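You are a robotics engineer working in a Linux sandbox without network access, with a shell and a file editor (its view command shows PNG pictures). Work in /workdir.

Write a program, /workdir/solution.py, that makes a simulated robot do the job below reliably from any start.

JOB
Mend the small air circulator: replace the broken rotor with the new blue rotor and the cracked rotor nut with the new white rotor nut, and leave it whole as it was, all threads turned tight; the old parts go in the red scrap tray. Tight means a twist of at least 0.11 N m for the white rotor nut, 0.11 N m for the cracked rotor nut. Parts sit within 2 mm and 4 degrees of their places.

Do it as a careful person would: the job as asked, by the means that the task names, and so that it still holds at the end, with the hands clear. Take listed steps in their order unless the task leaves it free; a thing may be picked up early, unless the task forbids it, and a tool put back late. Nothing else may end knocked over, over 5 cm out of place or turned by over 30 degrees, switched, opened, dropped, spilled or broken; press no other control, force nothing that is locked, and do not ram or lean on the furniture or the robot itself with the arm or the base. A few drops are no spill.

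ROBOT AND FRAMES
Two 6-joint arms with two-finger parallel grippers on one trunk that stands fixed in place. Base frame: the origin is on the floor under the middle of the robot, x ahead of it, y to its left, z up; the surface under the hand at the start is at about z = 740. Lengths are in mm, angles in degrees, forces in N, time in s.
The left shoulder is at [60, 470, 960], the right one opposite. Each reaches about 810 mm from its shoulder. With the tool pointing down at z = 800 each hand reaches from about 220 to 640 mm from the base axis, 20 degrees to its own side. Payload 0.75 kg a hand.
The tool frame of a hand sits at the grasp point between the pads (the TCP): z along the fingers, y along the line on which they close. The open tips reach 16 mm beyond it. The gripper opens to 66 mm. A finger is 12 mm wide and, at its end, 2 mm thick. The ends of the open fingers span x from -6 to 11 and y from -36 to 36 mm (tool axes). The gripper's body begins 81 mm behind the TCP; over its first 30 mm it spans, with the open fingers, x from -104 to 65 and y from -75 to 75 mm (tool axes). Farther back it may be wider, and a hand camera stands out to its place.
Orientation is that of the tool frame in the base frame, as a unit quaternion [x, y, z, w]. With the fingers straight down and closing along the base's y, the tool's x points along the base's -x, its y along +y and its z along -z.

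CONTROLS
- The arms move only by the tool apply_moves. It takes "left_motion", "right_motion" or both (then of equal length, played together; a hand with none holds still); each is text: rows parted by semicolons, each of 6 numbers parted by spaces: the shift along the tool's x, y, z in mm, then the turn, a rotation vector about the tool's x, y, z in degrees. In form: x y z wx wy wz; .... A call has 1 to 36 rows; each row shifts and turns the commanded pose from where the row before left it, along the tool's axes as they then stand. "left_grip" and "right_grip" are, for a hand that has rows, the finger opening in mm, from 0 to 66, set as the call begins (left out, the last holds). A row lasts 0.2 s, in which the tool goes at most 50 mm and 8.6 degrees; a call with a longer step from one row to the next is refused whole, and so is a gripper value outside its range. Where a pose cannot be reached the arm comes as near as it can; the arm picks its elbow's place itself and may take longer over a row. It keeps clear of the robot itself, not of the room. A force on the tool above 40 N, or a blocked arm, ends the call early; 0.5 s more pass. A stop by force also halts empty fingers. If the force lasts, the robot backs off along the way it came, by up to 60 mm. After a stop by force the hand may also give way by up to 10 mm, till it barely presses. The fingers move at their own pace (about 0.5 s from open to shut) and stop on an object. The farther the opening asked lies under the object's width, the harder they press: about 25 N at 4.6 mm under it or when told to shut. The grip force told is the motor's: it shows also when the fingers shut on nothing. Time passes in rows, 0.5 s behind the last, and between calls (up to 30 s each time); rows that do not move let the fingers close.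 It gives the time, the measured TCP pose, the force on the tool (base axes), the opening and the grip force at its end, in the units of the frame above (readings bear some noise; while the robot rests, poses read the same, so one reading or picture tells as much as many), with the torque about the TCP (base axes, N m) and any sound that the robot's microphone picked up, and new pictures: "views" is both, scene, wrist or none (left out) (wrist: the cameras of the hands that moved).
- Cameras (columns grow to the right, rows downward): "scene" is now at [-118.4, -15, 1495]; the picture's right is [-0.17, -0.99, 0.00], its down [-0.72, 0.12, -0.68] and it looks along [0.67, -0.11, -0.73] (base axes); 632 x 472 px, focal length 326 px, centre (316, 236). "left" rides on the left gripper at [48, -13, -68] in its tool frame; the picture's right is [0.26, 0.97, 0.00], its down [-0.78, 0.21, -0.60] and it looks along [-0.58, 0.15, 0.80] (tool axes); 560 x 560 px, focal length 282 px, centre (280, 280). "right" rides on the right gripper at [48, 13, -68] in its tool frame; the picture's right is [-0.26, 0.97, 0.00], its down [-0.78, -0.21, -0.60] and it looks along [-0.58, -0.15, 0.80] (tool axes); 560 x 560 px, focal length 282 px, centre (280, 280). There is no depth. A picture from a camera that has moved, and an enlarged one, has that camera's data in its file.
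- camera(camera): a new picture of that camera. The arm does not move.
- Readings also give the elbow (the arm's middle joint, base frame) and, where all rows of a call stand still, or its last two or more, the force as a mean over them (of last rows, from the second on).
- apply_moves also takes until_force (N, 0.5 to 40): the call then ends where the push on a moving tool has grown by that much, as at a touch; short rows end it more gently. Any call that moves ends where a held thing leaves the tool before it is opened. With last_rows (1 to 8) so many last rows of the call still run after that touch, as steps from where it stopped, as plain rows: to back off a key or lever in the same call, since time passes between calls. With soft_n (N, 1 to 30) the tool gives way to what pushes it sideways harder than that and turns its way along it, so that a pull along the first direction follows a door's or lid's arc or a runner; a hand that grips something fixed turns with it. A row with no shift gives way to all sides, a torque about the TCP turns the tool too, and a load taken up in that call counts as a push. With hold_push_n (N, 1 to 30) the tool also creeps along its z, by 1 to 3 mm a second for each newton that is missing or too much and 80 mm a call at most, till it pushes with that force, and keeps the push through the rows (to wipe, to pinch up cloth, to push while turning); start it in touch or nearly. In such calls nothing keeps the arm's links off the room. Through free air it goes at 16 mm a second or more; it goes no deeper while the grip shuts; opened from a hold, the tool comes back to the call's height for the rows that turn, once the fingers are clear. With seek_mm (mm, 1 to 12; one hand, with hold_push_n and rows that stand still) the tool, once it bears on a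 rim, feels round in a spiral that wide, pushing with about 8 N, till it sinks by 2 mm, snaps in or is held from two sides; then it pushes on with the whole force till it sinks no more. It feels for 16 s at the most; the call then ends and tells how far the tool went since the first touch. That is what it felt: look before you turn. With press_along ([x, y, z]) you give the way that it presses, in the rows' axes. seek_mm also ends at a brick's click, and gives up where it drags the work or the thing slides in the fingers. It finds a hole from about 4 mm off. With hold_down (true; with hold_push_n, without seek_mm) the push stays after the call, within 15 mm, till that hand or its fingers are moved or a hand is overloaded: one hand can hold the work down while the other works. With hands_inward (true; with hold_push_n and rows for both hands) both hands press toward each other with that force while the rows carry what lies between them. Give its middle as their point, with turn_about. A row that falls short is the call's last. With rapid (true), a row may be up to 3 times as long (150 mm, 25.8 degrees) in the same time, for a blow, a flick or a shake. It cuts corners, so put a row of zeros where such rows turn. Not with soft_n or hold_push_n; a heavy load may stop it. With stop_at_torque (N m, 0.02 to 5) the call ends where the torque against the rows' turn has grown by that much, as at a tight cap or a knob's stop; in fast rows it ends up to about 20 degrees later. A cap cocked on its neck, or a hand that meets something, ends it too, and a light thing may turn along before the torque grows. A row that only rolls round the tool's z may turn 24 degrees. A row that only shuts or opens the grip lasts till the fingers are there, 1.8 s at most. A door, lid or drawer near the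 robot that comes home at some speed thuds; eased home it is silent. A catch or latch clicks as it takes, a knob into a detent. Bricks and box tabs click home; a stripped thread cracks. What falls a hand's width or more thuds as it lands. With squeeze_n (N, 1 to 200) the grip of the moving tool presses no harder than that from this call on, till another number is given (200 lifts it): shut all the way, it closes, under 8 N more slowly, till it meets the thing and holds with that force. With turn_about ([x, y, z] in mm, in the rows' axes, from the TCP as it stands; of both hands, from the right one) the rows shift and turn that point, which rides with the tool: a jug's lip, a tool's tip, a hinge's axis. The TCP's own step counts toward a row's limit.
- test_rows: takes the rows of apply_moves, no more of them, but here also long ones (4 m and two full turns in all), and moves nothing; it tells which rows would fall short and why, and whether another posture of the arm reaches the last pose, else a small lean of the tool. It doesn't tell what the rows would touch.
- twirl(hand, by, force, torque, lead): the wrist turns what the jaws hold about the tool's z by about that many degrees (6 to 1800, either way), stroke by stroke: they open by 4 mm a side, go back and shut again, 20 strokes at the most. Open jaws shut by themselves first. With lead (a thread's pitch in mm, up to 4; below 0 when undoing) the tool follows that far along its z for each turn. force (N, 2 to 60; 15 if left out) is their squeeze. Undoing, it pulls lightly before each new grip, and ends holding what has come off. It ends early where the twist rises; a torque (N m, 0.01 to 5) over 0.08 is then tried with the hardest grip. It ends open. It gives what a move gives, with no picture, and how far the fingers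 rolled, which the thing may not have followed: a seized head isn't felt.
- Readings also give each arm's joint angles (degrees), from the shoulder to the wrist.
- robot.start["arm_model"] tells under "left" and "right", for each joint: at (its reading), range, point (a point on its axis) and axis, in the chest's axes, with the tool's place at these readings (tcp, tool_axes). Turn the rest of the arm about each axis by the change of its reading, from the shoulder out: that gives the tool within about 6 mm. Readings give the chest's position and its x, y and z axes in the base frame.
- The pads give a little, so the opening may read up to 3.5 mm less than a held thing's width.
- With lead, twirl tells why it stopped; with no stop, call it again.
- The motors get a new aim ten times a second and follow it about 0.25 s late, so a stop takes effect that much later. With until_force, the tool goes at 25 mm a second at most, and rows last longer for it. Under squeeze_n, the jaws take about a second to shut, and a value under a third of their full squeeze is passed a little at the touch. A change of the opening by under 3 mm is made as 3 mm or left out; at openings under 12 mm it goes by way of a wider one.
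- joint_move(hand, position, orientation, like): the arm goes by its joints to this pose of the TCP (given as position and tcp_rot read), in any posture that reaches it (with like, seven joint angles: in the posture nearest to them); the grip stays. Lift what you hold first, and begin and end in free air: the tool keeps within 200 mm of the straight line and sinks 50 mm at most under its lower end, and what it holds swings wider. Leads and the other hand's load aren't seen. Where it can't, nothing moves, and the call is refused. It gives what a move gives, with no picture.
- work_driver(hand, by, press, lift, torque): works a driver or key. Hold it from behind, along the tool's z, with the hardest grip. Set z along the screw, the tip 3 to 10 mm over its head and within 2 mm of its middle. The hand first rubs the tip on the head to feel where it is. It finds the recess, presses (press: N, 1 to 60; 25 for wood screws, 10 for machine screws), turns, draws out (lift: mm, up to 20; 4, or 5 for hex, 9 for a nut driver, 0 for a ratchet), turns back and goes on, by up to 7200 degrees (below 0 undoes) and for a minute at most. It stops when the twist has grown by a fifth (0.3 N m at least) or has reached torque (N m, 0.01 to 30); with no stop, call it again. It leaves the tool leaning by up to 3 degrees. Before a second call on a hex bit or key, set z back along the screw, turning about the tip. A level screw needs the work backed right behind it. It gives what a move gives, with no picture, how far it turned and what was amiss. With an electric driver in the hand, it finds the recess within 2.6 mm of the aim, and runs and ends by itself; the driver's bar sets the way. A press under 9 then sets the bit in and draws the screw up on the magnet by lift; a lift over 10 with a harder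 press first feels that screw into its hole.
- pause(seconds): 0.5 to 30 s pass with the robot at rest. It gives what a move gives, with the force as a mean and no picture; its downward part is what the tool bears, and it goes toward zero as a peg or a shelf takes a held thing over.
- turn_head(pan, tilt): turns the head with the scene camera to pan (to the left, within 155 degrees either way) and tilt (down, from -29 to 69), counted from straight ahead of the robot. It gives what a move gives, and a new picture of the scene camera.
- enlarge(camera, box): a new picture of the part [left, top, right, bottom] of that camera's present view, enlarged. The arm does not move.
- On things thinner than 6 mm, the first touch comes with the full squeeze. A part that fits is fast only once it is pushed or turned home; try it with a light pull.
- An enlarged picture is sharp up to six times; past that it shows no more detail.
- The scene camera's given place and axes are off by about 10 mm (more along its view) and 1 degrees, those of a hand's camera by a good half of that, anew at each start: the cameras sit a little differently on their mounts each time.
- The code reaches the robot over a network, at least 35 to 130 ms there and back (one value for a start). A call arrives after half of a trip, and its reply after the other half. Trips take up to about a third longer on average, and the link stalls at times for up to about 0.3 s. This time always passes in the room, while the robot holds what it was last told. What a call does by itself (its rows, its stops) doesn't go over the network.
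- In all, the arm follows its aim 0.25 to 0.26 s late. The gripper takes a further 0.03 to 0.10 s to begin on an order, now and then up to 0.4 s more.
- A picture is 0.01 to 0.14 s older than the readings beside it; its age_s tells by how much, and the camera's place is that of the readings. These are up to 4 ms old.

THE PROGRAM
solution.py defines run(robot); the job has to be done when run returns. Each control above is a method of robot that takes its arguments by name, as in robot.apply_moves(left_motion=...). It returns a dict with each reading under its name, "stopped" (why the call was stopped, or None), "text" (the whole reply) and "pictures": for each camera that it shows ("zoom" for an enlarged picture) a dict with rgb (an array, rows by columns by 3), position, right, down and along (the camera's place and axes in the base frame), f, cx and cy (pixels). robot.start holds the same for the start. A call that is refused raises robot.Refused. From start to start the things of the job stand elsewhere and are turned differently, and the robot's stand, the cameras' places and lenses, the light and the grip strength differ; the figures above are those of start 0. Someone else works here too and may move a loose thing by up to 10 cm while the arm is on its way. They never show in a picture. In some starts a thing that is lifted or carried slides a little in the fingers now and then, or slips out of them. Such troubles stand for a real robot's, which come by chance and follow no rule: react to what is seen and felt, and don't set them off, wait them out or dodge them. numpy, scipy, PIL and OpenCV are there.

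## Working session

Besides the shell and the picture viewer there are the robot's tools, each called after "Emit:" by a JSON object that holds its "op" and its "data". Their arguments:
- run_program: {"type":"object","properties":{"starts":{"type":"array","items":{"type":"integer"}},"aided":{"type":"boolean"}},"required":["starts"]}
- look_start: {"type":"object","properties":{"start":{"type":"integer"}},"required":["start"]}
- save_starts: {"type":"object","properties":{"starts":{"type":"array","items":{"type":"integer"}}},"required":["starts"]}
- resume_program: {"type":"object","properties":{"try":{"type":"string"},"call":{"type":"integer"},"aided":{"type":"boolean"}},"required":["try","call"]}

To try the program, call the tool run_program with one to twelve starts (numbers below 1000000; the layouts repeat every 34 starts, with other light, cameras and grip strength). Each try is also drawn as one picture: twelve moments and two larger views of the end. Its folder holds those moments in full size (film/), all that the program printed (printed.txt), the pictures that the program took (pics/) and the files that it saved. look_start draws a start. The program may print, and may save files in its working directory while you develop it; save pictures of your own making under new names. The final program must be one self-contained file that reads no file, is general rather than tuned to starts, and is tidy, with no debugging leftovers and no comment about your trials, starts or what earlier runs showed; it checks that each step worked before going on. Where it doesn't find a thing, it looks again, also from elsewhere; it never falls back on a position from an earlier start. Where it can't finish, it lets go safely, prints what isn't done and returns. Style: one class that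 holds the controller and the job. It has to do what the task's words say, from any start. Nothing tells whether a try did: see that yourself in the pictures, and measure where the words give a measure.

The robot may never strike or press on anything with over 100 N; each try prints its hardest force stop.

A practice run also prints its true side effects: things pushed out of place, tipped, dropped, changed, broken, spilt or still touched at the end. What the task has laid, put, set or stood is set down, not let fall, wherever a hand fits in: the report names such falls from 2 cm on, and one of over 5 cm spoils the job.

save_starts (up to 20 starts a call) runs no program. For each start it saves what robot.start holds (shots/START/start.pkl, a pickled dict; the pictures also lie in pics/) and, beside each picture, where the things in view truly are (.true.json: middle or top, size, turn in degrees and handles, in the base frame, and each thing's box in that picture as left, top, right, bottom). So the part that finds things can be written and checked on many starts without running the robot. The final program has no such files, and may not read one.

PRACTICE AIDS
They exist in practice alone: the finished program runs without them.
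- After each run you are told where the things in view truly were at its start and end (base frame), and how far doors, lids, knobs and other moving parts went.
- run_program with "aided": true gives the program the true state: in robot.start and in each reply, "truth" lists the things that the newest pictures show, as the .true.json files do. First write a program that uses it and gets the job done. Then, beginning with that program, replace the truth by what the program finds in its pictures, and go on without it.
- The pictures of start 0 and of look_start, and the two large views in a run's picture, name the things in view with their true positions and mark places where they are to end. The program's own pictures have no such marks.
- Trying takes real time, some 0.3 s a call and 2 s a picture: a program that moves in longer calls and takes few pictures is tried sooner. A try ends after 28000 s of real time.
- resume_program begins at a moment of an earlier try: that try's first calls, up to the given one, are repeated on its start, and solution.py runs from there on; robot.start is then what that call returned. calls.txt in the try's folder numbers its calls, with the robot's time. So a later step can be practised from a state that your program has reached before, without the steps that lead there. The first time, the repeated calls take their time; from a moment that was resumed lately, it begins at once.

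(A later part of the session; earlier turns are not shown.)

```bash
cd /workdir && cat src/vision*
```

```text
    # ------------------------------------------------------------------ seeing

    def picture(self, camera, box=None):
        """A new white-balanced picture, in which the board's grey is about one."""
        if box is None:
            shot = self.call("camera", camera=camera)["pictures"][camera]
        else:
            shot = self.call("enlarge", camera=camera, box=[int(v) for v in box])["pictures"]["zoom"]
        return self.develop(camera, shot)

    def develop(self, camera, shot):
        image = cv2.GaussianBlur(shot["rgb"].astype(np.float32), (0, 0), 0.7)
        if camera not in self.greys:
            pixels = image[::4, ::4].reshape(-1, 3)
            level = pixels.mean(1)
            pixels = pixels[(level > 60) & (level < 215)]
            tint = np.ptp(pixels, axis=1) / pixels.mean(1)
            self.greys[camera] = np.median(pixels[tint <= np.percentile(tint, 30)], axis=0)
        axes = Rotation.from_matrix(np.transpose([shot["right"], shot["down"], shot["along"]])).as_matrix()
        return SimpleNamespace(image=image / self.greys[camera], focal=shot["f"], camera=camera,
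                               centre=np.array([shot["cx"], shot["cy"]]), size=np.array(image.shape[1::-1]),
                               pose=frame(shot["position"] - self.origin, axes),
                               hidden=np.zeros(image.shape[:2], np.uint8))

    def hide(self, view, points):
        """Leave out of the view all that lies behind the hull of these points, given in the camera's frame."""
        points = np.c_[points[:, :2], np.maximum(points[:, 2], 5)]
        cv2.fillConvexPoly(view.hidden, cv2.convexHull(self.project(view, points).astype(np.int32)), 1)

    def look(self, arm, place=None):
        """A picture from the hand's camera, with its calibrated pose; round a given place, enlarged twice."""
        box = None
        if place is not None:
            ray = carry(inv(self.tool(arm) @ self.lens(arm, arm.fit)), place)
            middle = np.clip(ray[:2] / max(ray[2], 1) * 282 + 280, 140, 420).round()
            box = np.r_[middle - 140, middle + 140]
        return self.place_view(arm, self.picture(arm.name, box))

    def overview(self):
        """A picture of the whole work place from the head's camera, with its calibrated pose."""
        view = self.picture("scene", [96, 71, 536, 401])
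        view.pose = view.pose @ self.head_error
        self.take_grey(view)
        return view

    def place_view(self, arm, view):
        lens = self.lens(arm, arm.fit)
        view.pose, view.q, view.hidden = self.tool(arm) @ lens, arm.q, 0 * view.hidden
        for side in (1, -1):
            self.hide(view, carry(inv(lens), (FINGER_HULL + [0, arm.gap / 2, 0]) * [1, side, 1]))
        return view

    @staticmethod
    def project(view, points):
        """Pixels for points given in the camera's frame."""
        return points[..., :2] / np.maximum(points[..., 2:], 1) * view.focal + view.centre

    @staticmethod
    def sample(image, pixels):
        pixels = np.clip(pixels - 0.5, -9, 9999).astype(np.float32)
        colours = cv2.remap(image, pixels, None, cv2.INTER_LINEAR, borderMode=cv2.BORDER_REPLICATE)
        return np.dstack([colours, np.log((colours[..., 0] + 0.08) / (colours[..., 1] + 0.08))])

    def shown(self, view, pixels):
        """Which pixels lie in the picture and clear of the fingers."""
        inside = ((pixels > 3) & (pixels < view.size - 3)).all(-1)
        index = np.clip(pixels, 0, view.size - 1).astype(int)
        return inside & (view.hidden[index[..., 1], index[..., 0]] == 0)

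    def take_grey(self, view):
        """Renew the white balance from the bare board, wherever the view shows enough of it."""
        x, y = np.meshgrid(np.arange(-165, 130, 8.0), np.arange(-290, 260, 8.0))
        pixels = self.project(view, carry(inv(view.pose), np.dstack([x, y, 0 * x])))
        colours = self.sample(view.image, pixels)[self.shown(view, pixels) & (np.hypot(x, y) > 130), :3]
        tints = np.log(colours + 0.02) - np.log(colours + 0.02).mean(1, keepdims=True)
        colours = colours[(np.abs(tints).max(1) < 0.2) & (colours.mean(1) > 0.5) & (colours.mean(1) < 1.5)]
        if len(colours) > 150:
            grey = np.median(colours, axis=0)
            self.greys[view.camera] = self.greys[view.camera] * grey
            view.image = view.image / grey

    def blob_map(self, view, colour, centre, radius, span, cell=2.0):
        """How well a level disc of this colour and size stands out, on a grid around the centre."""
        margin = int(3 * radius / cell)
        steps = np.arange(-int(span / cell) - margin, int(span / cell) + margin + 1) * cell
        x, y = np.meshgrid(steps, steps)
        places = np.dstack([x, y, 0 * x]) + centre
        pixels = self.project(view, carry(inv(view.pose), places))
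        layer = self.sample(view.image, pixels) @ colour
        score = (cv2.GaussianBlur(layer, (0, 0), 0.55 * radius / cell)
                 - cv2.GaussianBlur(layer, (0, 0), 1.4 * radius / cell)) * self.shown(view, pixels)
        return score[margin:-margin, margin:-margin], places[margin:-margin, margin:-margin]

    def scan(self, view, thing, pose, span, turns):
        """Try a thing's outline at shifts and turns round a pose. Gives the best score and its pose."""
        steps = np.arange(-(span // thing.pitch), span // thing.pitch + 1) * thing.pitch
        shifts = np.array([[x, y, 0] for x in steps for y in steps])
        best = (-1, pose)
        for turn in turns:
            turned = pose @ upright(0, turn)
            outline = placed(turned, thing.outline(carry(inv(turned), view.pose[:3, 3])))
            outline = outline[::len(outline) // 100 + 1]
            inner, outer = (self.project(view, carry(inv(view.pose), shifts[:, None] + outline[:, :3] + side))
                            for side in (-thing.pitch * outline[:, 6:9], thing.pitch * outline[:, 6:9]))
            drops = contrast(self.sample(view.image, inner), self.sample(view.image, outer), outline[:, 9:])
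            scores = (np.clip(drops / 0.25, -0.3, 1) * self.shown(view, inner) * self.shown(view, outer)).mean(1)
            scores -= abs(turn) * 2e-4
            if scores.max() > best[0]:
                best = (scores.max(), shifted(turned, shifts[scores.argmax()]))
        return best

    def find_edges(self, view, relative, outline, reach):
        """Search across each point of the outline for the place where its colour ends."""
        points = carry(relative, outline[:, :3])
        pixels = self.project(view, points)
        tangents, outs = (self.project(view, points + 0.01 * outline[:, k:k + 3] @ relative[:3, :3].T) - pixels
                          for k in (3, 6))
        normals = np.c_[-tangents[:, 1], tangents[:, 0]] / (norm(tangents, axis=1)[:, None] + 1e-12)
        normals *= np.sign((outs * normals).sum(1))[:, None]
        offsets = np.arange(-reach - 3, reach + 3.01, 0.5)
        colours = self.sample(view.image, pixels[:, None] + normals[:, None] * offsets[:, None])
        drops = contrast(colours[:, 3:-9], colours[:, 9:-3], outline[:, None, 9:])
        falls = contrast(colours[:, :-2], colours[:, 2:], outline[:, None, 9:])
        best = (drops * (1 - 0.3 * (offsets[6:-6] / reach) ** 2)).argmax(1)
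        window = best[:, None] + np.arange(2, 11)
        weights = np.maximum(np.take_along_axis(falls, window - 1, 1), 0) ** 2 + 1e-12
        found = pixels + normals * ((weights * offsets[window]).sum(1) / weights.sum(1))[:, None]
        visible = self.shown(view, pixels) & (points[:, 2] > 15)
        return found, normals, visible, visible & (drops.max(1) > 0.07) & self.shown(view, found)

    def match(self, view, relative, shape, spread, reach, start=None, grain=1):
        """Fit a shape's pose in the camera's frame to the edges in the view.

        The spread (deviations or a covariance, in the shape's frame) tells how sure the given pose is;
        reach and grain, in pixels, how far off its edges may lie at first and in the end.
        """
        prior = inv(spread if np.ndim(spread) == 2 else np.diag(np.square(spread)))
        step = np.zeros(6) if start is None else start
        reaches = [max(grain + 1, reach * 0.65 ** k) for k in range(int(np.log(max(reach / 2, 1)) / 0.43) + 3)]
        for reach in reaches:
            outline = shape(inv(relative @ nudge(step))[:3, 3])
            found, normals, visible, good = self.find_edges(view, relative @ nudge(step), outline, reach)

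            def misses(x):
                pixels = self.project(view, carry(relative @ nudge(x), outline[good, :3]))
                return ((pixels - found[good]) * normals[good]).sum(1)

            scale = max(grain / 2, reach / 5)
            for _ in range(4):
                miss, jacobian = slopes(misses, step)
                weights = 1 / (scale ** 2 + miss ** 2) / 3
                information = jacobian.T @ (jacobian * weights[:, None])
                step = step - np.linalg.solve(information + prior, jacobian.T @ (weights * miss) + prior @ step)
        pose = relative @ nudge(step)
        miss, jacobian = slopes(lambda x: misses(step_of(nudge(step) @ nudge(x))), np.zeros(6))
        weights = 1 / (scale ** 2 + miss ** 2) / 3
        hits = int((np.abs(miss) < grain).sum())
        return SimpleNamespace(pose=pose, hits=hits, share=hits / max(visible.sum(), 1), odds=step @ prior @ step,
                               information=jacobian.T @ (jacobian * weights[:, None]),
                               gradient=jacobian.T @ (weights * miss))

    # ------------------------------------------------------------------ calibrating

    def seen_from(self, arm, q, fit):
        """The work frame in the camera's frame; without joint angles, the tool's frame in it."""
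        lens = self.lens(arm, fit)
        return inv(lens if q is None else self.tool(arm, q, fit) @ lens)

    def expected(self, arm, q):
        """What seen_from gives with the present calibration, and the covariance of that."""
        relative = self.seen_from(arm, q, arm.fit)
        jacobian = slopes(lambda fit: step_of(inv(relative) @ self.seen_from(arm, q, fit)), arm.fit)[1]
        return relative, jacobian @ arm.doubt @ jacobian.T + self.view_noise(relative, q)

    @staticmethod
    def view_noise(relative, q):
        """The scatter that no calibration explains, as a covariance in the seen frame."""
        if q is None:
            return np.diag(np.square([0.4, 0.4, 0.4, 0.4, 0.4, 0.4]))
        ahead = relative.copy()
        ahead[2, 3] -= 80
        jacobian = slopes(lambda x: step_of(inv(ahead) @ nudge(x) @ ahead), np.zeros(6))[1]
        return jacobian @ np.diag(VIEW_NOISE ** 2) @ jacobian.T

    def learn(self, arm, q, result):
        """Add a matched view to the arm's calibration, and fit the calibration to all views."""
        damping = inv(np.eye(6) + result.information @ self.view_noise(result.pose, q))
        arm.views.append((q, inv(result.pose), damping @ result.information, damping @ result.gradient))
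        for _ in range(2):
            information, gradient = np.diag(FIT_SPREAD ** -2), arm.fit / FIT_SPREAD ** 2
            for q, back, weight, pull in arm.views:
                miss, jacobian = slopes(lambda fit: step_of(back @ self.seen_from(arm, q, fit)), arm.fit)
                information = information + jacobian.T @ weight @ jacobian
                gradient = gradient + jacobian.T @ (weight @ miss + pull)
            arm.doubt = inv(information)
            arm.fit = arm.fit - arm.doubt @ gradient

    def sight_fingers(self, arm, view):
        """Find the camera's place on the hand from the outline of the open fingers."""
        outline = np.vstack([
            edge(*(ends + [0, arm.gap / 2, 0]) * [1, side, 1], np.multiply(out, [1, side, 1]), DARK, count)
            for ends, out, count in zip(FINGER_EDGES, ([1, 1, 0], [0, -1, 1], [-1, -1, 0]), (20, 6, 30))
            for side in (1, -1)])
        shade = SimpleNamespace(**vars(view))
        shade.image, shade.hidden = np.minimum(view.image, 0.75), 0 * view.hidden
        relative, spread = self.expected(arm, None)
        result = max((self.match(shade, relative, lambda eye: outline, spread, reach) for reach in (60, 35, 15)),
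                     key=lambda result: result.hits)
        if result.share > 0.75:
            self.learn(arm, None, result)
        self.place_view(arm, view)

    def sight_scene(self, arm, view):
        """Match the closed fan and the board in a view from the hand, and learn from it. Tells whether it fitted."""
        relative, spread = self.expected(arm, view.q)
        marks = self.scene_outline(view.pose[:3, 3])[::5, :3]
        marks = marks[self.shown(view, self.project(view, carry(relative, marks)))]
        if len(marks) < 6:
            return False
        jacobian = slopes(lambda x: self.project(view, carry(relative @ nudge(x), marks)).ravel(), np.zeros(6))[1]
        blur = np.sqrt(np.percentile(((jacobian @ spread) * jacobian).sum(1), 80))
        start = self.first_guess(view, relative, spread) if blur > 3 and len(arm.views) < 3 else None
        result = self.match(view, relative, self.scene_outline, 2 * spread, np.clip(3 * blur, 5, 12), start)
        if result.hits < 40 or result.share < 0.5 or result.odds > 25:
            return False
        self.learn(arm, view.q, result)
        return True

    @staticmethod
    def scene_outline(eye):
        """The edges of the board, the empty pin holders and the closed fan."""
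        (x0, y0), (x1, y1) = BOARD
        rim = ring(104.2 * UP, 82, WHITE, 120)
        return np.vstack([
            edge([x1, y0, 0], [x1, y1, 0], [1, 0, 0], DARK, 75), edge([x0, y0, 0], [x1, y0, 0], [0, -1, 0], DARK, 33),
            edge([x0, y1, 0], [x1, y1, 0], [0, 1, 0], DARK, 33), rim[np.abs(rim[:, 0]) > 14],
            far_side(ring(134.2 * UP, 20.9, TEAL, 48), eye),
            *[placed(frame(holder), holder_outline(eye)) for holder in HOLDERS],
            *[far_side(ring(lug + 115.9 * UP, 8.5, ORANGE, 32), eye) for lug in LUGS]])

    def first_guess(self, view, relative, spread):
        """A first step toward the fan's pose in the view, from the coloured hub and pins."""
        marks, pixels = [], []
        for colour, centre, radius in self.coloured_marks():
            score, places = self.blob_map(view, colour, centre, radius, 55, 1.5)
            best = np.unravel_index(score.argmax(), score.shape)
            if score[best] > 0.12:
                marks.append(centre)
                pixels.append(self.project(view, carry(relative, places[best])))
        step = np.zeros(6)
        for scale in (40, 20, 10, 5, 3, 3) if marks else ():
            miss, jacobian = slopes(
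                lambda x: (self.project(view, carry(relative @ nudge(x), marks)) - pixels).ravel(), step)
            weights = np.repeat(1 / (1 + (norm(miss.reshape(-1, 2), axis=1) / scale) ** 2), 2) / 9
            step = step - np.linalg.solve(jacobian.T @ (jacobian * weights[:, None]) + inv(spread),
                                          jacobian.T @ (weights * miss) + inv(spread) @ step)
        return step

    @staticmethod
    def coloured_marks():
        return [(TEAL, 133 * UP, 21)] + [(ORANGE, lug + 114 * UP, 9) for lug in LUGS]

    def find_fan(self):
        """Find the fan with the head's camera and put the work frame there."""
        self.call("turn_head", pan=-8, tilt=50)
        view = self.picture("scene", [96, 71, 536, 401])
        middle = np.array([480.0, -130, 0])
        maps = [self.blob_map(view, colour, centre + middle, radius, 280, 3)
                for colour, centre, radius in self.coloured_marks()]
        score = np.prod([np.clip(score, 0, 0.4) for score, _ in maps], axis=0)
        best = np.unravel_index(score.argmax(), score.shape)
        if score[best] < 0.08 ** 3:
            raise Setback("the fan isn't seen")
        shift = maps[0][1][best] * [1, 1, 0]
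        self.origin, view.pose = self.origin + shift, shifted(view.pose, -shift)
        result = self.match(view, inv(view.pose), self.scene_outline, [6, 6, 12, 1.2, 1.2, 1.2], 10)
        if result.share < 0.4:
            raise Setback("the fan's board isn't seen")
        self.head_error = inv(result.pose @ view.pose)

    def calibrate(self, arm, outlooks):
        """Look at the scene from these outlooks: place, heading from the arm's bearing, lean, distance."""
        fitted = 0
        for place, turn, lean, distance in outlooks:
            self.travel(arm, self.outlook(arm, place, turn, lean, distance), grip=66)
            view = self.look(arm, place if distance < 80 else None)
            if distance >= 80:
                self.take_grey(view)
            if not arm.views:
                self.sight_fingers(arm, view)
            fitted += self.sight_scene(arm, view)
        if fitted < 0.6 * len(outlooks):
            arm.fit, arm.doubt, arm.views = np.zeros(18), np.diag(FIT_SPREAD ** 2), []
            raise Setback("the %s hand's camera doesn't see the fan as expected" % arm.name)

    def outlook(self, arm, place, turn, lean, distance):
        """A pose that points at the place from a distance, drawn back and leaning as far as the reach needs."""
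        azimuth = self.azimuth(arm, place)
        for extra in range(60):
            pose = aim(place - 3 * extra * along(azimuth), azimuth + turn, lean + extra / 2) @ frame(-distance * UP)
            if self.joints_for(arm, pose) is not None:
                break
        return pose
```

```bash
cd /workdir && cat src/parts*
```

```text
    # ------------------------------------------------------------------ the things

    @staticmethod
    def make_thing(name, outline, pitch, state="fixed", seat=None, level=0, turns=(0,), grain=1.0, **sizes):
        """A thing that can be found by its outline, searched in steps of its pitch and at these turns.

        A part also has a radius, a height, the width and height of its grip, a seat in the fan
        the height over that seat at which it enters it, and how far in it must be to have found its way.
        """
        return SimpleNamespace(name=name, outline=outline, pitch=pitch, state=state, seat=seat, level=level,
                               turns=turns, grain=grain, pose=frame(level * UP), proud=0, refuted=[], **sizes)

    def make_parts(self):
        make = self.make_thing
        nut = dict(pitch=2.5, seat=100 * UP, grain=3, radius=14, height=18, width=24.2, grip=5, entry=10, bite=1.8,
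                   pinch=0)
        rotor = dict(pitch=4, seat=72 * UP, turns=range(-36, 36, 6), radius=63, height=28, width=30.8, grip=18,
                     entry=38, bite=4, pinch=1.5)
        self.fan = make("fan", self.fan_outline, 2, radius=101)
        self.rim = make("fan's rim", self.round_outline, 2, radius=101)
        self.lugs = make("lugs", self.lug_outline, 1.5)
        self.holders = [make("pin holder", holder_outline, 1, grain=1.5, radius=16) for _ in HOLDERS]
        for holder, place in zip(self.holders, HOLDERS):
            holder.pose = frame(place)
        self.tray = make("scrap tray", tray_outline, 8, "missing", turns=range(-90, 90, 6), grain=2.5, radius=85)
        self.pins = [make("guard pin", partial(silhouette, PIN, RED), 1.5, "fitted", lug + 93 * UP, grain=1.5,
                          radius=9, height=25, width=14.6, grip=16.5, entry=11, bite=7, pinch=1.5, latched=True)
                     for lug in LUGS]
        self.guard = make("guard", self.guard_outline, 3, "fitted", 94 * UP,
                          radius=101, height=42, width=40.7, grip=33, entry=7, bite=4.2, pinch=1.5)
        self.old_nut = make("cracked rotor nut", lambda eye: self.nut_outline(self.old_nut, RED, eye), state="fitted", **nut)
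        self.new_nut = make("white rotor nut", lambda eye: self.nut_outline(self.new_nut, WHITE, eye), state="missing", **nut)
        self.old_rotor = make("broken rotor", partial(rotor_outline, YELLOW), state="fitted", **rotor)
        self.new_rotor = make("blue rotor", partial(rotor_outline, BLUE), state="missing", **rotor)
        self.parts = [*self.pins, self.guard, self.old_nut, self.old_rotor, self.new_nut, self.new_rotor]
        self.follow_fan()

    def fan_outline(self, eye):
        if self.guard.state != "fitted":
            return np.vstack([rim_outline(100, 2.9, 102), ring(100 * UP, 74.9, DARK, 60)])
        rows = rim_outline(104.2, 3.35)
        for pin, lug in zip(self.pins, LUGS):
            if pin.state == "fitted":
                head = far_side(ring(lug + 115.9 * UP, 8.5, ORANGE, 40), eye)
                rows = np.vstack([rows[norm((rows[:, :3] - lug)[:, :2], axis=1) > 13], head])
        return rows

    def round_outline(self, eye):
        """What the fan shows at any turn."""
        if self.guard.state != "fitted":
            return np.vstack([ring(100 * UP, 82, WHITE, 120), ring(100 * UP, 74.9, DARK, 60)])
        return np.vstack([ring(104.2 * UP, 82, WHITE, 120), far_side(ring(134.2 * UP, 20.9, TEAL, 48), eye)])

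    def lug_outline(self, eye):
        rows = self.fan_outline(eye)
        return rows[norm(rows[:, :2], axis=1) > 83]

    def guard_outline(self, eye):
        """The hub; in the hand also the rim, which is hard to tell from the pale table."""
        hub = far_side(ring(40.2 * UP, 20.9, TEAL, 60), eye)
        return np.vstack([hub, rim_outline(10.2, 3.35)]) if self.guard.state == "held" else hub

    @staticmethod
    def nut_outline(nut, colour, eye):
        """In the hand's shade a nut's own colour doesn't stand out."""
        return silhouette(NUT, ANY if nut.state == "held" else colour, eye)

    def seat_of(self, part):
        return carry(self.fan.pose, part.seat)

    def host_of(self, part):
        """What to look at for a part's seat: off the shaft, the fan's turn matters too."""
        return self.fan if part in self.pins else self.rim

    def follow_fan(self):
        for part in self.parts:
            if part.state == "fitted":
                part.pose, part.level = self.fan.pose @ frame(part.seat + part.proud * UP), part.seat[2] + part.proud

    def locate(self, view, thing, span):
        """Measure a standing thing within span of where it is believed to be. Tells whether it is there."""
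        body = self.fan if thing is self.rim else thing
        pose = upright(np.r_[body.pose[:2, 3], body.level], turn_of(body.pose))
        pose = self.scan(view, thing, pose, span, thing.turns)[1]
        relative = inv(view.pose) @ pose
        distance = norm(carry(relative, thing.outline(inv(relative)[:3, 3])[:, :3]), axis=1).mean()
        doubt = 1 if view.camera == "right" else 3
        turn = 4 if len(thing.turns) > 1 else 1.5 if thing is self.fan else 0.01
        result = self.match(view, relative, thing.outline, [4, 4, 0.8 * doubt, 0.3 * doubt, 0.3 * doubt, turn],
                            max(4, 1.5 * thing.pitch * view.focal / distance), grain=thing.grain)
        found = result.hits >= 15 and result.share > 0.55 and result.odds < 25
        if found:
            body.pose = view.pose @ result.pose
        if body is self.fan:
            self.follow_fan()
        return found

    def sight(self, arm, thing, span=10):
        """Take a picture from the hand and locate the thing in it."""
        view = self.look(arm, thing.pose[:3, 3] + 10 * UP if thing.radius < 20 else None)
        if arm.held:
            relative = inv(self.lens(arm, arm.fit)) @ arm.held.in_hand
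            self.hide(view, carry(relative, arm.held.outline(inv(relative)[:3, 3])[:, :3]))
        return self.locate(view, thing, span)

    def confirm(self, arm, thing, span=14):
        if not self.sight(arm, thing, span):
            raise Setback("the %s isn't seen where it should be" % thing.name)

    def survey(self):
        """Measure the fan from above its middle: its place by the rim, then its turn by the lugs."""
        arm, fan = self.right, self.fan
        self.park(self.left)
        for _ in range(4):
            heading = turn_of(fan.pose)
            pose = aim(fan.pose[:3, 3] + 8 * along(heading), heading)
            self.travel(arm, self.raised(arm, pose, 175 if self.guard.state == "fitted" else 158), grip=66)
            view = self.look(arm)
            if self.locate(view, self.rim, 60):
                score, fan.pose = self.scan(view, self.lugs, fan.pose, 0, np.arange(-60, 110) - heading)
                if score > (0.35 if abs(turn_of(fan.pose) - heading) < 4 else 0.7) and self.locate(view, fan, 2):
                    return
        raise Setback("the fan isn't seen where it should be")

    def measure_hold(self, arm):
        """Measure how the held part sits in the fingers. Tells whether it was seen."""
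        part = arm.held
        view = self.look(arm, carry(self.tool(arm), self.pinch(part)) if part.radius < 20 else None)
        pinch = inv(part.in_hand) @ frame(self.pinch(part))
        jacobian = slopes(lambda x: step_of(pinch @ nudge(x) @ inv(pinch)), np.zeros(6))[1]
        spread = jacobian @ np.diag(np.square([2, 0.5, 2, 0.7, 3, 3 if part.radius > 20 else 1])) @ jacobian.T
        relative = inv(self.lens(arm, arm.fit)) @ part.in_hand
        starts = [(2, 0), (5, 0), (10, 0)] + [(4, turn) for turn in (-3, 3) if part is self.guard]
        result = max((self.match(view, relative, part.outline, spread * reach / 2, reach * view.focal / 110,
                                 np.eye(6)[5] * turn, part.grain) for reach, turn in starts),
                     key=lambda result: result.hits - result.odds)
        seen = result.hits >= 15 and result.share > 0.6
        if seen:
            part.in_hand = self.lens(arm, arm.fit) @ result.pose
        return seen

    def lose(self, arm):
        """The held part is gone from the fingers: expect it straight below."""
        part, arm.held = arm.held, None
        pose = self.tool(arm) @ part.in_hand
        part.state, part.level = "loose", self.floor(pose[:2, 3])
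        if part in self.pins and norm(HOLDERS[:, :2] - pose[:2, 3], axis=1).min() < 4 and pose[2, 3] < 14:
            part.state, part.level = "stowed", 1
        if norm(self.seat_of(part)[:2] - pose[:2, 3]) < 6:
            part.state = "fitted"
        part.pose = upright(np.r_[pose[:2, 3], part.level], turn_of(pose))
        self.follow_fan()
        raise Setback("the %s slipped out of the fingers" % part.name)

    def search(self, thing):
        """Look for a missing thing all over the board: with the head first, then also from the hands."""
        for arm in self.arms:
            self.park(arm)
        views = [self.overview()]
        for arm, y in [(self.right, -190), (self.right, 30), (self.left, 250)] if thing.refuted else ():
            if arm.views and not arm.held:
                self.travel(arm, self.outlook(arm, np.array([-20.0, y, 0]), 0, 5, 240), grip=66)
                views.append(self.look(arm))
                self.park(arm)
        finds = [self.scan(view, thing, upright([x, y, self.floor([x, y])], turn_of(thing.pose)), 45, thing.turns[::2])
                 for view in views for x in range(-160, 121, 70) for y in range(-490, 421, 70)]
        finds = [(score, pose) for score, pose in finds if norm((pose - self.fan.pose)[:2, 3]) > 95
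                 and all(norm(pose[:2, 3] - place) > 15 for place in thing.refuted[1:])]
        score, pose = max(finds, key=lambda find: find[0])
        if score < 0.3:
            thing.refuted.append(self.fan.pose[:2, 3])
            raise Setback("the %s isn't seen" % thing.name)
        thing.pose, thing.level, thing.state = pose, self.floor(pose[:2, 3]), "loose"

    @staticmethod
    def floor(place):
        """The height of the board at this place, or that of the table beside it."""
        return 0 if (BOARD[0] < place[:2]).all() and (place[:2] < BOARD[1]).all() else GUARD_REST[2]

    # ------------------------------------------------------------------ planning

    @staticmethod
    def pinch(part):
        """The point between the pads that lies on the held part's axis."""
        return np.array([part.pinch, 0, 11.0])

    def grip_pose(self, part, place, heading, lean, roll=0):
        """The tool's pose for holding the part upright with its foot at the place."""
        height = part.grip + 8 * np.sin(np.radians(lean)) + 5 * np.cos(np.radians(lean))
        return aim(place + height * UP, heading, lean) @ upright(0, -roll) @ frame(-self.pinch(part))

    @staticmethod
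    def carry_pose(part, target, heading):
        """The tool's pose that stands the held part at the target; without a heading, turned like it, too."""
        tool = inv(part.in_hand)
        if heading is None:
            return target @ tool
        return upright(target[:3, 3], heading + 90 - bearing(tool[:3, 1])) @ tool

    def bulk(self, but):
        """Upright cylinders round all that stands about, but for one part."""
        rows = [np.c_[carry(self.fan.pose, FAN_BULK[:, :3] * [1, 1, 0])[:, :2], FAN_BULK[:, 2:]],
                [[x, y, 16, 12] for x, y, _ in HOLDERS]]
        rows += [[[*part.pose[:2, 3], part.radius, part.level + part.height]] for part in self.parts
                 if part is not but and (part.state in ("loose", "stowed") or part.state == "fitted" == self.guard.state)]
        return np.vstack(rows)

    def clearance(self, arm, part, pose):
        """How far the open hand keeps from the tray's rim and from all else at this pose."""
        fingers = mirrored(FINGER_CORNERS + [0, part.width / 2 + 7, 0])
        points = carry(pose, np.vstack([fingers, mirrored(BODY_CORNERS), carry(arm.lens, CAMERA_CORNERS)]))
        bulk = self.bulk(part)
        beside = norm(points[:, None, :2] - bulk[:, :2], axis=2) - bulk[:, 2]
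        return min(points[len(fingers):, 2].min() - 27, np.maximum(beside - 2, points[:, 2:] - bulk[:, 3]).min())

    def heading_for(self, arm, part, place, lean):
        """The most fitting heading at which the arm can hold the part at this place and above it, or None."""
        best = self.azimuth(arm, place)
        if part is self.guard:
            headings = [turn_of(self.fan.pose) if place[2] > 50 else 0 if part.state != "loose" else turn_of(part.pose)]
        elif part in self.pins and place[2] > 50:
            headings = np.linspace(turn_of(self.fan.pose), best, 5)
        else:
            headings = best + np.array(sorted(range(-120, 121, 15), key=abs))
        poses = [self.grip_pose(part, place, heading, lean) for heading in headings]
        rooms = [10 if place[2] > 50 else min(self.clearance(arm, part, pose), 10) for pose in poses]
        for k in sorted(range(len(poses)), key=lambda k: 0.4 * k - rooms[k]):
            if rooms[k] > 3 and all(self.joints_for(arm, shifted(poses[k], lift * UP), 10) is not None
                                    for lift in (part.entry + 20, 0)):
                return headings[k]
        return None

    def plan(self, arm, part, places, leans=range(0, 51, 5)):
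        """The least lean at which the arm can hold the part at all these places, with a heading for each."""
        for lean in leans:
            headings = [self.heading_for(arm, part, place, lean) for place in places]
            if None not in headings:
                return SimpleNamespace(lean=lean, headings=headings)
        return None

    def free_spot(self, part, arms):
        """A free spot on the board that these arms reach, with the fingers as upright as may be."""
        bulk = self.bulk(part)
        spots = [np.array([x, y, 0.0]) for x in range(-160, -50, 10) for y in range(-100, 300, 10)]
        spots.sort(key=lambda spot: max(norm(spot - self.mount(arm)[:3, 3]) for arm in arms))
        for margin, leans in ((20, (0, 10)), (20, (20,)), (10, (0, 10, 20, 30, 40))):
            for spot in spots:
                room = min((norm(bulk[:, :2] - spot[:2], axis=1) - bulk[:, 2]).min(),
                           (np.abs(carry(inv(self.tray.pose), spot)[:2]) - TRAY).max())
                if room > part.radius + margin and all(self.plan(arm, part, [spot], leans) for arm in arms):
                    return spot
        raise Setback("there is no room to set the %s down" % part.name)
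```

```bash
cd /workdir && cat src/job*
```

```text
    # ------------------------------------------------------------------ handling

    def approach(self, arm, part, heading, lean, roll=0):
        """Look at the part from just above, and bring the open fingers round it."""
        for _ in range(3):
            place = part.pose[:3, 3]
            pose = self.grip_pose(part, place, heading, lean, roll)
            self.travel(arm, self.raised(arm, pose, pose[2, 3] + HOVER), grip=part.width + 14)
            if part.state == "fitted":
                self.confirm(arm, self.host_of(part))
            if not self.sight(arm, part, 5 if part.state == "fitted" else 30):
                part.state = "missing"
                part.refuted.append(place[:2])
                raise Setback("the %s isn't where it was seen" % part.name)
            if norm(part.pose[:3, 3] - place) < 10:
                break
        part.refuted.clear()
        pose = self.grip_pose(part, part.pose[:3, 3], heading, lean, roll)
        if part.level < 50 and self.clearance(arm, part, pose) < 2:
            raise Setback("there is no room for the hand at the %s" % part.name)
        if not self.move(arm, pose) or norm(self.settle(arm, self.pinch(part), carry(pose, self.pinch(part)), 1, 4)) > 4:
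            raise Setback("the fingers met something on the way to the %s" % part.name)
        self.relax(arm)

    def shut_on(self, arm, part):
        self.set_grip(arm, 0)
        if abs(arm.gap - part.width) > 2.8:
            self.set_grip(arm, part.width + 14)
            raise Setback("the fingers didn't close on the %s" % part.name)

    def take_over(self, arm, part):
        """Note that the part now rides with the hand, midway between the pads."""
        part.in_hand = inv(self.tool(arm)) @ part.pose
        part.in_hand[1, 3] -= carry(part.in_hand, (part.grip + 5) * UP)[1]
        arm.held, part.state = part, "held"

    def pick(self, arm, part, plan):
        lift = part.entry + 15 if part.state in ("fitted", "stowed") else 15
        self.approach(arm, part, plan.headings[0], plan.lean)
        if part in self.pins:
            self.take_pin(arm, part)
        else:
            self.shut_on(arm, part)
            self.take_over(arm, part)
        self.rise(arm, lift)

    def take_pin(self, arm, pin):
        """Take a pin under its collar, and ease it up without tipping the light fan.

        Fingers that shut with their tips pressed on the lug squeeze the collar upward, out of the catch.
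        """
        point, state = self.pinch(pin), pin.state
        place = carry(self.tool(arm), point)
        for push in (8, 12, 16) if pin.latched else (3,):
            self.set_grip(arm, pin.width + 5)
            self.lower(arm, point, place[2] - 9 if pin.latched else pin.level + 16.4, push)
            if not pin.latched:
                self.relax(arm)
            self.sound, low = "", carry(self.tool(arm), point)
            self.shut_on(arm, pin)
            pin.pose = shifted(pin.pose, UP)
            self.take_over(arm, pin)
            for pull in range(0, push + 1, 2):
                self.creep(arm, point, low + 5 * UP, -pull)
                pin.latched = pin.latched and "pop" not in self.sound or "snap" in self.sound
                if carry(self.tool(arm), point)[2] > low[2] + 3:
                    break
            if not pin.latched:
                return
            self.lower(arm, point, low[2], 3)
            arm.held, pin.state, pin.pose = None, state, shifted(pin.pose, -UP)
        raise Setback("the guard pin doesn't come loose")

    def release(self, arm, state, level):
        part, arm.held = arm.held, None
        pose = self.tool(arm) @ part.in_hand
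        part.pose, part.level, part.state = upright(np.r_[pose[:2, 3], level], turn_of(pose)), level, state
        self.set_grip(arm, part.width + 14)
        self.follow_fan()
        self.rise(arm, part.height - part.grip + 10)

    def set_down(self, arm, target, heading, state="loose"):
        part = arm.held
        self.travel(arm, shifted(self.carry_pose(part, target, heading), 30 * UP))
        self.measure_hold(arm)
        self.move(arm, shifted(self.carry_pose(part, target, heading), -0.5 * UP), pace=10, free=False)
        self.release(arm, state, target[2, 3])

    def insert(self, arm, host, seat, heading):
        """Bring the held part into its seat in the host. Where it is blocked, tap on the likeliest untried place."""
        part = arm.held
        self.travel(arm, shifted(self.carry_pose(part, host.pose @ frame(seat), heading), (part.entry + 15) * UP))
        if not self.measure_hold(arm):
            raise Setback("the %s isn't seen in the fingers" % part.name)
        if part is not self.guard:
            self.confirm(arm, self.host_of(part) if host is self.fan else host, 8)
        foot, mouth = part.in_hand[:3, 3], carry(host.pose, seat + part.entry * UP)
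        self.move(arm, shifted(self.carry_pose(part, host.pose @ frame(seat), heading), (part.entry + 6) * UP))
        slant = self.slant(arm, foot)
        places = np.array([[x, y, 0] for x in range(-12, 13) for y in range(-12, 13)]) / 3
        odds = np.exp(-norm(places, axis=1) ** 2 / 3.5)
        for _ in range(7):
            offset = places[(np.exp(-norm(places[:, None] - places, axis=2) ** 4) @ odds).argmax()]
            self.settle(arm, foot, mouth + offset + 3.5 * slant, 0.45, 8)
            landing = carry(self.tool(arm), foot) - mouth
            if self.lower(arm, foot, mouth[2] - 1.5, 3, slant) < mouth[2] + 1:
                self.lower(arm, foot, mouth[2] - part.bite - 2.5, 5 if part in self.pins else 3)
            if part is self.guard:
                self.rock(arm, 2)
                self.lower(arm, foot, seat[2] - 2, 4)
            rim = carry(self.tool(arm) @ part.in_hand, LUGS * (part is self.guard))
            if rim[:, 2].max() < mouth[2] - part.bite or part is self.new_nut and self.holds_fast(arm):
                return
            odds *= 1 - 0.85 * np.exp(-norm(places - landing + landing[2] * slant, axis=1) ** 4)
            here = carry(self.tool(arm), foot)
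            self.creep(arm, foot, here + (mouth[2] + 3.5 - here[2]) * slant)
        raise Setback("the %s doesn't go into its place" % part.name)

    def holds_fast(self, arm):
        """Pull lightly on the held part. Tells whether it stayed; otherwise the hand is a little higher now."""
        foot = arm.held.in_hand[:3, 3]
        low = carry(self.tool(arm), foot)
        for pull in (0, 2, 4):
            self.creep(arm, foot, low + 5 * UP, -pull)
            if carry(self.tool(arm), foot)[2] > low[2] + 2.8:
                return False
        self.relax(arm)
        return True

    def need(self, arm, part, places, leans=range(0, 51, 5)):
        plan = self.plan(arm, part, places, leans)
        if plan is None:
            raise Setback("the %s hand finds no way to hold the %s" % (arm.name, part.name))
        self.park(self.left if arm is self.right else self.right)
        return plan

    def carry_to(self, arm, part, place):
        """Pick the part up unless it is in the hand. Gives the heading for holding it at the place."""
        if arm.held is not part:
            if part.state == "missing":
                self.search(part)
            plan = self.need(arm, part, [part.pose[:3, 3], place])
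            part.lean = plan.lean
            self.pick(arm, part, plan)
        return self.need(arm, part, [place], [part.lean]).headings[0]

    def bring_within_reach(self, arm, part, place, leans):
        """Have a part stand where this arm can pick it up for the place, moving it with either arm if need be."""
        if part.state == "missing":
            self.search(part)
        if arm.held is part and not self.plan(arm, part, [place], [part.lean]):
            carrier = arm
        elif arm.held is part or part.state != "held" and self.plan(arm, part, [part.pose[:3, 3], place], leans):
            return
        else:
            plans = [(plan.lean, k) for k, other in enumerate(self.arms)
                     if (plan := self.plan(other, part, [part.pose[:3, 3]]))]
            carrier = next((other for other in self.arms if other.held is part), None)
            if carrier is None and not plans:
                raise Setback("neither hand can get at the %s" % part.name)
            carrier = carrier or self.arms[min(plans)[1]]
        self.set_aside(carrier, part, self.arms)

    def set_aside(self, arm, part, arms):
        spot = self.free_spot(part, arms)
        self.set_down(arm, frame(spot), self.carry_to(arm, part, spot))

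    def make_room(self, pin, holder):
        """Move the white nut away if it leaves an upright hand no room at the holder."""
        arm, nut = self.right, self.new_nut
        if arm.held is nut or not arm.held and nut.state == "loose" and not self.plan(arm, pin, [holder.pose[:3, 3]], [0]):
            self.set_aside(arm, nut, [arm])

    # ------------------------------------------------------------------ turning

    def stand_over(self, part, roll):
        """Bring the open right hand round a part on the fan's axis, as upright as the reach allows."""
        arm, place = self.right, part.pose[:3, 3]
        heading = self.azimuth(arm, place)
        for part.lean in range(16):
            if self.joints_for(arm, self.grip_pose(part, place + 8 * UP, heading, part.lean), 4) is not None:
                break
        self.approach(arm, part, heading, part.lean, roll)

    def twist(self, part, roll, push=0, pace=21):
        """Roll the right hand to this angle from its arm's bearing, while it pushes down on the part."""
        arm = self.right
        path = np.linspace(arm.q, np.r_[arm.q[:5], -roll], int(abs(roll + arm.q[5]) / pace) + 2)
        self.follow(arm, [arm.q] * (2 if push else 0) + list(path), wound=self.winding(arm, self.pinch(part), push),
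                    rapid=True)
        if self.stop and "left the tool" not in self.stop:
            raise Setback("the hand was stopped at the %s" % part.name)

    def let_go(self, part):
        self.relax(self.right)
        self.set_grip(self.right, part.width + 14)

    def wrench(self, part, turn, push):
        """Turn a part on the fan's axis while pushing down on it. Gives how far the fan turned along."""
        before = turn_of(self.fan.pose)
        self.stand_over(part, -turn / 2)
        self.shut_on(self.right, part)
        self.twist(part, turn / 2, push, pace=4)
        self.let_go(part)
        self.fan.pose = self.fan.pose @ upright(0, turn / 2)
        self.survey()
        return wrapped(turn_of(self.fan.pose) - before)

    def slide_fan(self, target, effort):
        """Turn and slide the closed fan toward the target by the guard's hub, which may slip in the fingers.

        The fan slides only while it turns, and more easily when the hand bears part of its weight.
        """
        arm, guard, start = self.right, self.guard, self.fan.pose
        shift, turn = (target - start)[:3, 3] * [1, 1, 0], turn_of(target) - turn_of(start)
        turn += np.copysign(2, turn)
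        swing = np.copysign(max(0.8 * norm(shift) - abs(turn), 0) / 2, turn)
        legs = [(0.6, turn + swing), (1, turn)] if abs(swing) > 3 else [(1, turn)]
        heading = self.azimuth(arm, target[:3, 3]) - (turn + swing) / 2
        for lean in range(0, 31, 2):
            poses = [self.grip_pose(guard, guard.pose[:3, 3] + share * shift, heading + angle, lean)
                     for share, angle in [(0, 0)] + legs]
            if all(self.joints_for(arm, pose, 10) is not None for pose in poses):
                break
        self.approach(arm, guard, heading, lean)
        self.shut_on(arm, guard)
        start, self.sound = upright(self.fan.pose[:3, 3], turn_of(self.fan.pose)), ""
        grip = inv(start) @ self.tool(arm)
        for share, angle in legs:
            self.move(arm, shifted(start @ upright(2 * UP, angle) @ grip, share * shift), pace=4, free=False,
                      wound=self.winding(arm, self.pinch(guard), -effort))
        self.fan.pose = self.tool(arm) @ inv(grip)
        self.fan.pose = upright(self.fan.pose[:3, 3] * [1, 1, 0], turn_of(self.fan.pose))
        self.let_go(guard)
        self.survey()

    def lug_reach(self, pose):
        """How far the farther lug is from the right shoulder with the fan at this pose."""
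        return norm((carry(pose, LUGS) - self.mount(self.right)[:3, 3])[:, :2], axis=1).max()

    def draw_fan_near(self):
        """Turn and slide the fan, no more than needed, till an upright hand reaches both lugs."""
        azimuth = self.azimuth(self.right, np.zeros(3))
        poses = (upright(-distance * along(azimuth), share * azimuth)
                 for distance in range(0, 100, 4) for share in np.linspace(0, 1, 11))
        target = next(pose for pose in poses if self.lug_reach(pose) < EASY_REACH)
        for effort in (4, 4.5, 5, 5.5, 6, 6):
            if self.lug_reach(self.fan.pose) < EASY_REACH + 11:
                return
            self.slide_fan(target, effort)
        if self.lug_reach(self.fan.pose) > EASY_REACH + 25:
            raise Setback("the fan doesn't slide on its board")

    def put_fan_back(self):
        for effort in (4, 4.5, 5, 5.5, 6):
            if norm(self.fan.pose[:2, 3]) < 15 and abs(turn_of(self.fan.pose)) < 8:
                return
            self.slide_fan(frame(), effort)
        if norm(self.fan.pose[:2, 3]) > 35 or abs(turn_of(self.fan.pose)) > 20:
            raise Setback("the fan doesn't slide back to its place")

    def swing_back(self, nut, roll):
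        """Let go of the nut, turn the open hand back and centre it for the next stroke."""
        arm, point = self.right, self.pinch(nut)
        self.let_go(nut)
        self.twist(nut, roll)
        self.sight(arm, self.rim, 6)
        self.settle(arm, point, carry(self.grip_pose(nut, nut.pose[:3, 3], 0, nut.lean), point), 0.8, 4)
        self.relax(arm)

    def follow_thread(self, nut, turn):
        nut.proud = np.clip(nut.proud + turn / 360 * THREAD_PITCH, 0, THREAD_LENGTH)
        self.follow_fan()

    def unscrew(self):
        arm, nut = self.right, self.old_nut
        if nut.state != "fitted":
            return
        self.survey()
        for push in (10, 16, 22) if nut.proud == 0 else ():
            turned = self.wrench(nut, 28, push)
            if turned < 8:
                break
            self.wrench(nut, -turned, 0)
        self.stand_over(nut, -STROKE)
        turns = nut.proud / THREAD_PITCH
        while turns < 2 * THREAD_LENGTH / THREAD_PITCH:
            self.shut_on(arm, nut)
            self.twist(nut, STROKE, 8)
            self.follow_thread(nut, 2 * STROKE)
            turns += STROKE / 180
            if turns > THREAD_LENGTH / THREAD_PITCH + 0.7 and self.comes_off(nut):
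                return
            self.swing_back(nut, -STROKE)
        raise Setback("the cracked nut doesn't come off")

    def comes_off(self, nut):
        """Lift the gripped nut a little, and keep it if the fan stays behind."""
        arm, low = self.right, self.tool(self.right)
        self.take_over(arm, nut)
        self.rise(arm, 10)
        if self.tool(arm)[2, 3] > low[2, 3] + 5 and self.sight(arm, self.rim, 4):
            nut.lean, nut.in_hand = 0, frame(nut.in_hand[:3, 3], aim(0, 0)[:3, :3])
            self.rise(arm, 12)
            return True
        self.move(arm, low, free=False)
        arm.held, nut.state = None, "fitted"
        return False

    def screw_on(self):
        """Run the white nut down till its twist shows it tight, and find it tight again under a new grip."""
        arm, nut = self.right, self.new_nut
        self.survey()
        self.stand_over(nut, STROKE)
        tight = False
        for _ in range(14):
            self.shut_on(arm, nut)
            if nut.proud - STROKE / 180 * THREAD_PITCH > 0.5:
                self.turn_down(nut, STROKE, -STROKE, 21)
            else:
                was_tight = tight
                end, tight = self.feel_down(nut, 3 if tight else 10)
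                if was_tight and tight and STROKE - end < 40:
                    self.let_go(nut)
                    return
            self.swing_back(nut, STROKE)
        raise Setback("the white nut doesn't get tight")

    def turn_down(self, nut, start, end, pace):
        """Turn the nut on with the fan pressed down. Gives its twist beyond the wrist's usual friction."""
        self.twist(nut, end, 10, pace)
        self.follow_thread(nut, end - start)
        self.twists.append(self.now["right_ft_torque"][2])
        return self.twists[-1] - np.median(self.twists)

    def feel_down(self, nut, step):
        """Make a stroke in short steps till the twist is high, or stays raised as the fan slips.

        Gives the last roll, and whether that happened.
        """
        roll, raised = STROKE, 0
        while roll - step >= -STROKE:
            twist = self.turn_down(nut, roll, roll - step, 8)
            roll, raised = roll - step, raised + step if twist > TIGHT else 0
            if twist > 1.8 * TIGHT or raised > 22:
                return roll, True
            step = 3.5 if twist > 0.6 * TIGHT else min(2 * step, 10)
        return roll, False

    # ------------------------------------------------------------------ the steps

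    def prepare(self):
        for arm in self.arms:
            self.park(arm)
        if not self.right.views:
            self.find_fan()
            self.calibrate(self.right, RIGHT_OUTLOOKS)
            self.park(self.right)
        if not self.left.views:
            self.calibrate(self.left, LEFT_OUTLOOKS)
        for thing in (self.new_nut, self.new_rotor, self.tray):
            self.search(thing)

    def draw_pin(self, pin, holder):
        arm = self.right
        if pin.state != "stowed":
            self.make_room(pin, holder)
            self.insert(arm, holder, UP, self.carry_to(arm, pin, holder.pose[:3, 3] + UP))
            self.release(arm, "stowed", 1)

    def lay_guard_aside(self):
        self.carry_to(self.right, self.guard, GUARD_REST)
        self.set_down(self.right, frame(GUARD_REST), None)

    def scrap(self, part, offset):
        arm = self.left
        self.bring_within_reach(arm, part, carry(self.tray.pose, offset), range(0, 36, 5))
        heading = self.carry_to(arm, part, carry(self.tray.pose, offset))
        self.travel(arm, self.raised(arm, self.carry_pose(part, self.tray.pose @ frame(offset), heading), 150))
        if not self.locate(self.overview(), self.tray, 110):
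            self.search(self.tray)
            raise Setback("the scrap tray isn't where it was seen")
        self.set_down(arm, self.tray.pose @ frame(offset), heading, "scrapped")

    def fit_rotor(self):
        arm, rotor = self.right, self.new_rotor
        self.bring_within_reach(arm, rotor, self.seat_of(rotor), range(0, 21, 5))
        heading = self.carry_to(arm, rotor, self.seat_of(rotor))
        self.insert(arm, self.fan, rotor.seat, heading)
        self.move(arm, self.carry_pose(rotor, frame(self.seat_of(rotor)), heading), pace=6, free=False)
        self.release(arm, "fitted", rotor.seat[2])

    def start_nut(self):
        arm, nut = self.right, self.new_nut
        self.bring_within_reach(arm, nut, self.seat_of(nut), range(0, 21, 5))
        heading = self.carry_to(arm, nut, self.seat_of(nut))
        self.insert(arm, self.fan, nut.seat, heading)
        foot = nut.in_hand[:3, 3]
        axis = frame(carry(self.tool(arm), foot))
        self.move(arm, axis @ upright(0, -30) @ inv(axis) @ self.tool(arm), free=False, wound=self.winding(arm, foot, 3))
        if not self.holds_fast(arm):
            raise Setback("the white nut doesn't take the thread")
        nut.proud = THREAD_LENGTH
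        self.release(arm, "fitted", nut.seat[2])

    def fit_guard(self):
        arm, guard = self.right, self.guard
        if arm.held is not guard:
            self.survey()
        self.carry_to(arm, guard, self.seat_of(guard))
        self.insert(arm, self.fan, guard.seat, None)
        self.relax(arm)
        self.release(arm, "fitted", guard.seat[2])
        self.survey()

    def fit_pin(self, pin):
        arm = self.right
        if pin.state != "fitted":
            heading = self.carry_to(arm, pin, self.seat_of(pin))
            self.sound = ""
            self.insert(arm, self.fan, pin.seat, heading)
            self.release(arm, "fitted", pin.seat[2])
            pin.latched = "snap" in self.sound
        if not pin.latched:
            self.press_pin(pin)

    def press_pin(self, pin):
        """Press the pin home with the shut fingertips, till its catch is heard."""
        arm, top, tip = self.right, self.seat_of(pin) + 24.5 * UP, np.array([3.0, 0, 16])
        plan = self.need(arm, pin, [self.seat_of(pin)])
        pose = aim(top, plan.headings[0], plan.lean) @ frame(-tip)
        self.travel(arm, self.raised(arm, pose, pose[2, 3] + 14), grip=pin.width + 14)
        self.confirm(arm, self.fan)
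        if not self.sight(arm, pin, 4):
            raise Setback("the guard pin isn't seen standing in its lug")
        self.set_grip(arm, 0)
        self.settle(arm, tip, pin.pose[:3, 3] + 30 * UP, 1, 5)
        self.sound = ""
        for force in (8, 16, 26):
            if "snap" not in self.sound:
                self.lower(arm, tip, top[2] - 4, force)
        pin.latched = "snap" in self.sound
        self.relax(arm)
        self.rise(arm, 20)
        if not pin.latched:
            raise Setback("the guard pin doesn't snap home")

    def steps(self):
        near, far = self.pins
        return [("finding the fan and the parts", self.prepare),
                ("drawing the fan into easy reach", self.draw_fan_near),
                ("drawing the first guard pin", partial(self.draw_pin, near, self.holders[1])),
                ("drawing the second guard pin", partial(self.draw_pin, far, self.holders[0])),
                ("lifting off the guard", self.lay_guard_aside),
                ("unscrewing the cracked nut", self.unscrew),
                ("putting the cracked nut in the tray", partial(self.scrap, self.old_nut, [-75, 0, 4])),
                ("putting the broken rotor in the tray", partial(self.scrap, self.old_rotor, [30, 0, 4])),
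                ("fitting the blue rotor", self.fit_rotor),
                ("setting the white nut on the shaft", self.start_nut),
                ("screwing the white nut tight", self.screw_on),
                ("fitting the guard", self.fit_guard),
                ("fitting the second guard pin", partial(self.fit_pin, far)),
                ("fitting the first guard pin", partial(self.fit_pin, near)),
                ("putting the fan back as it stood", self.put_fan_back)]

    def withdraw(self):
        """After a setback, stop pressing and bring both hands clear of the work."""
        for arm in self.arms:
            if self.tool(arm)[2, 3] < 150:
                self.relax(arm)
                if not arm.held and arm.gap > 5:
                    self.set_grip(arm, min(arm.gap + 5, 66))
                self.rise(arm, 40)

    def attempt(self, name, step):
        for _ in range(4):
            try:
                step()
                return True
            except Setback as setback:
                print("While %s: %s." % (name, setback))
                self.withdraw()
        return False
```

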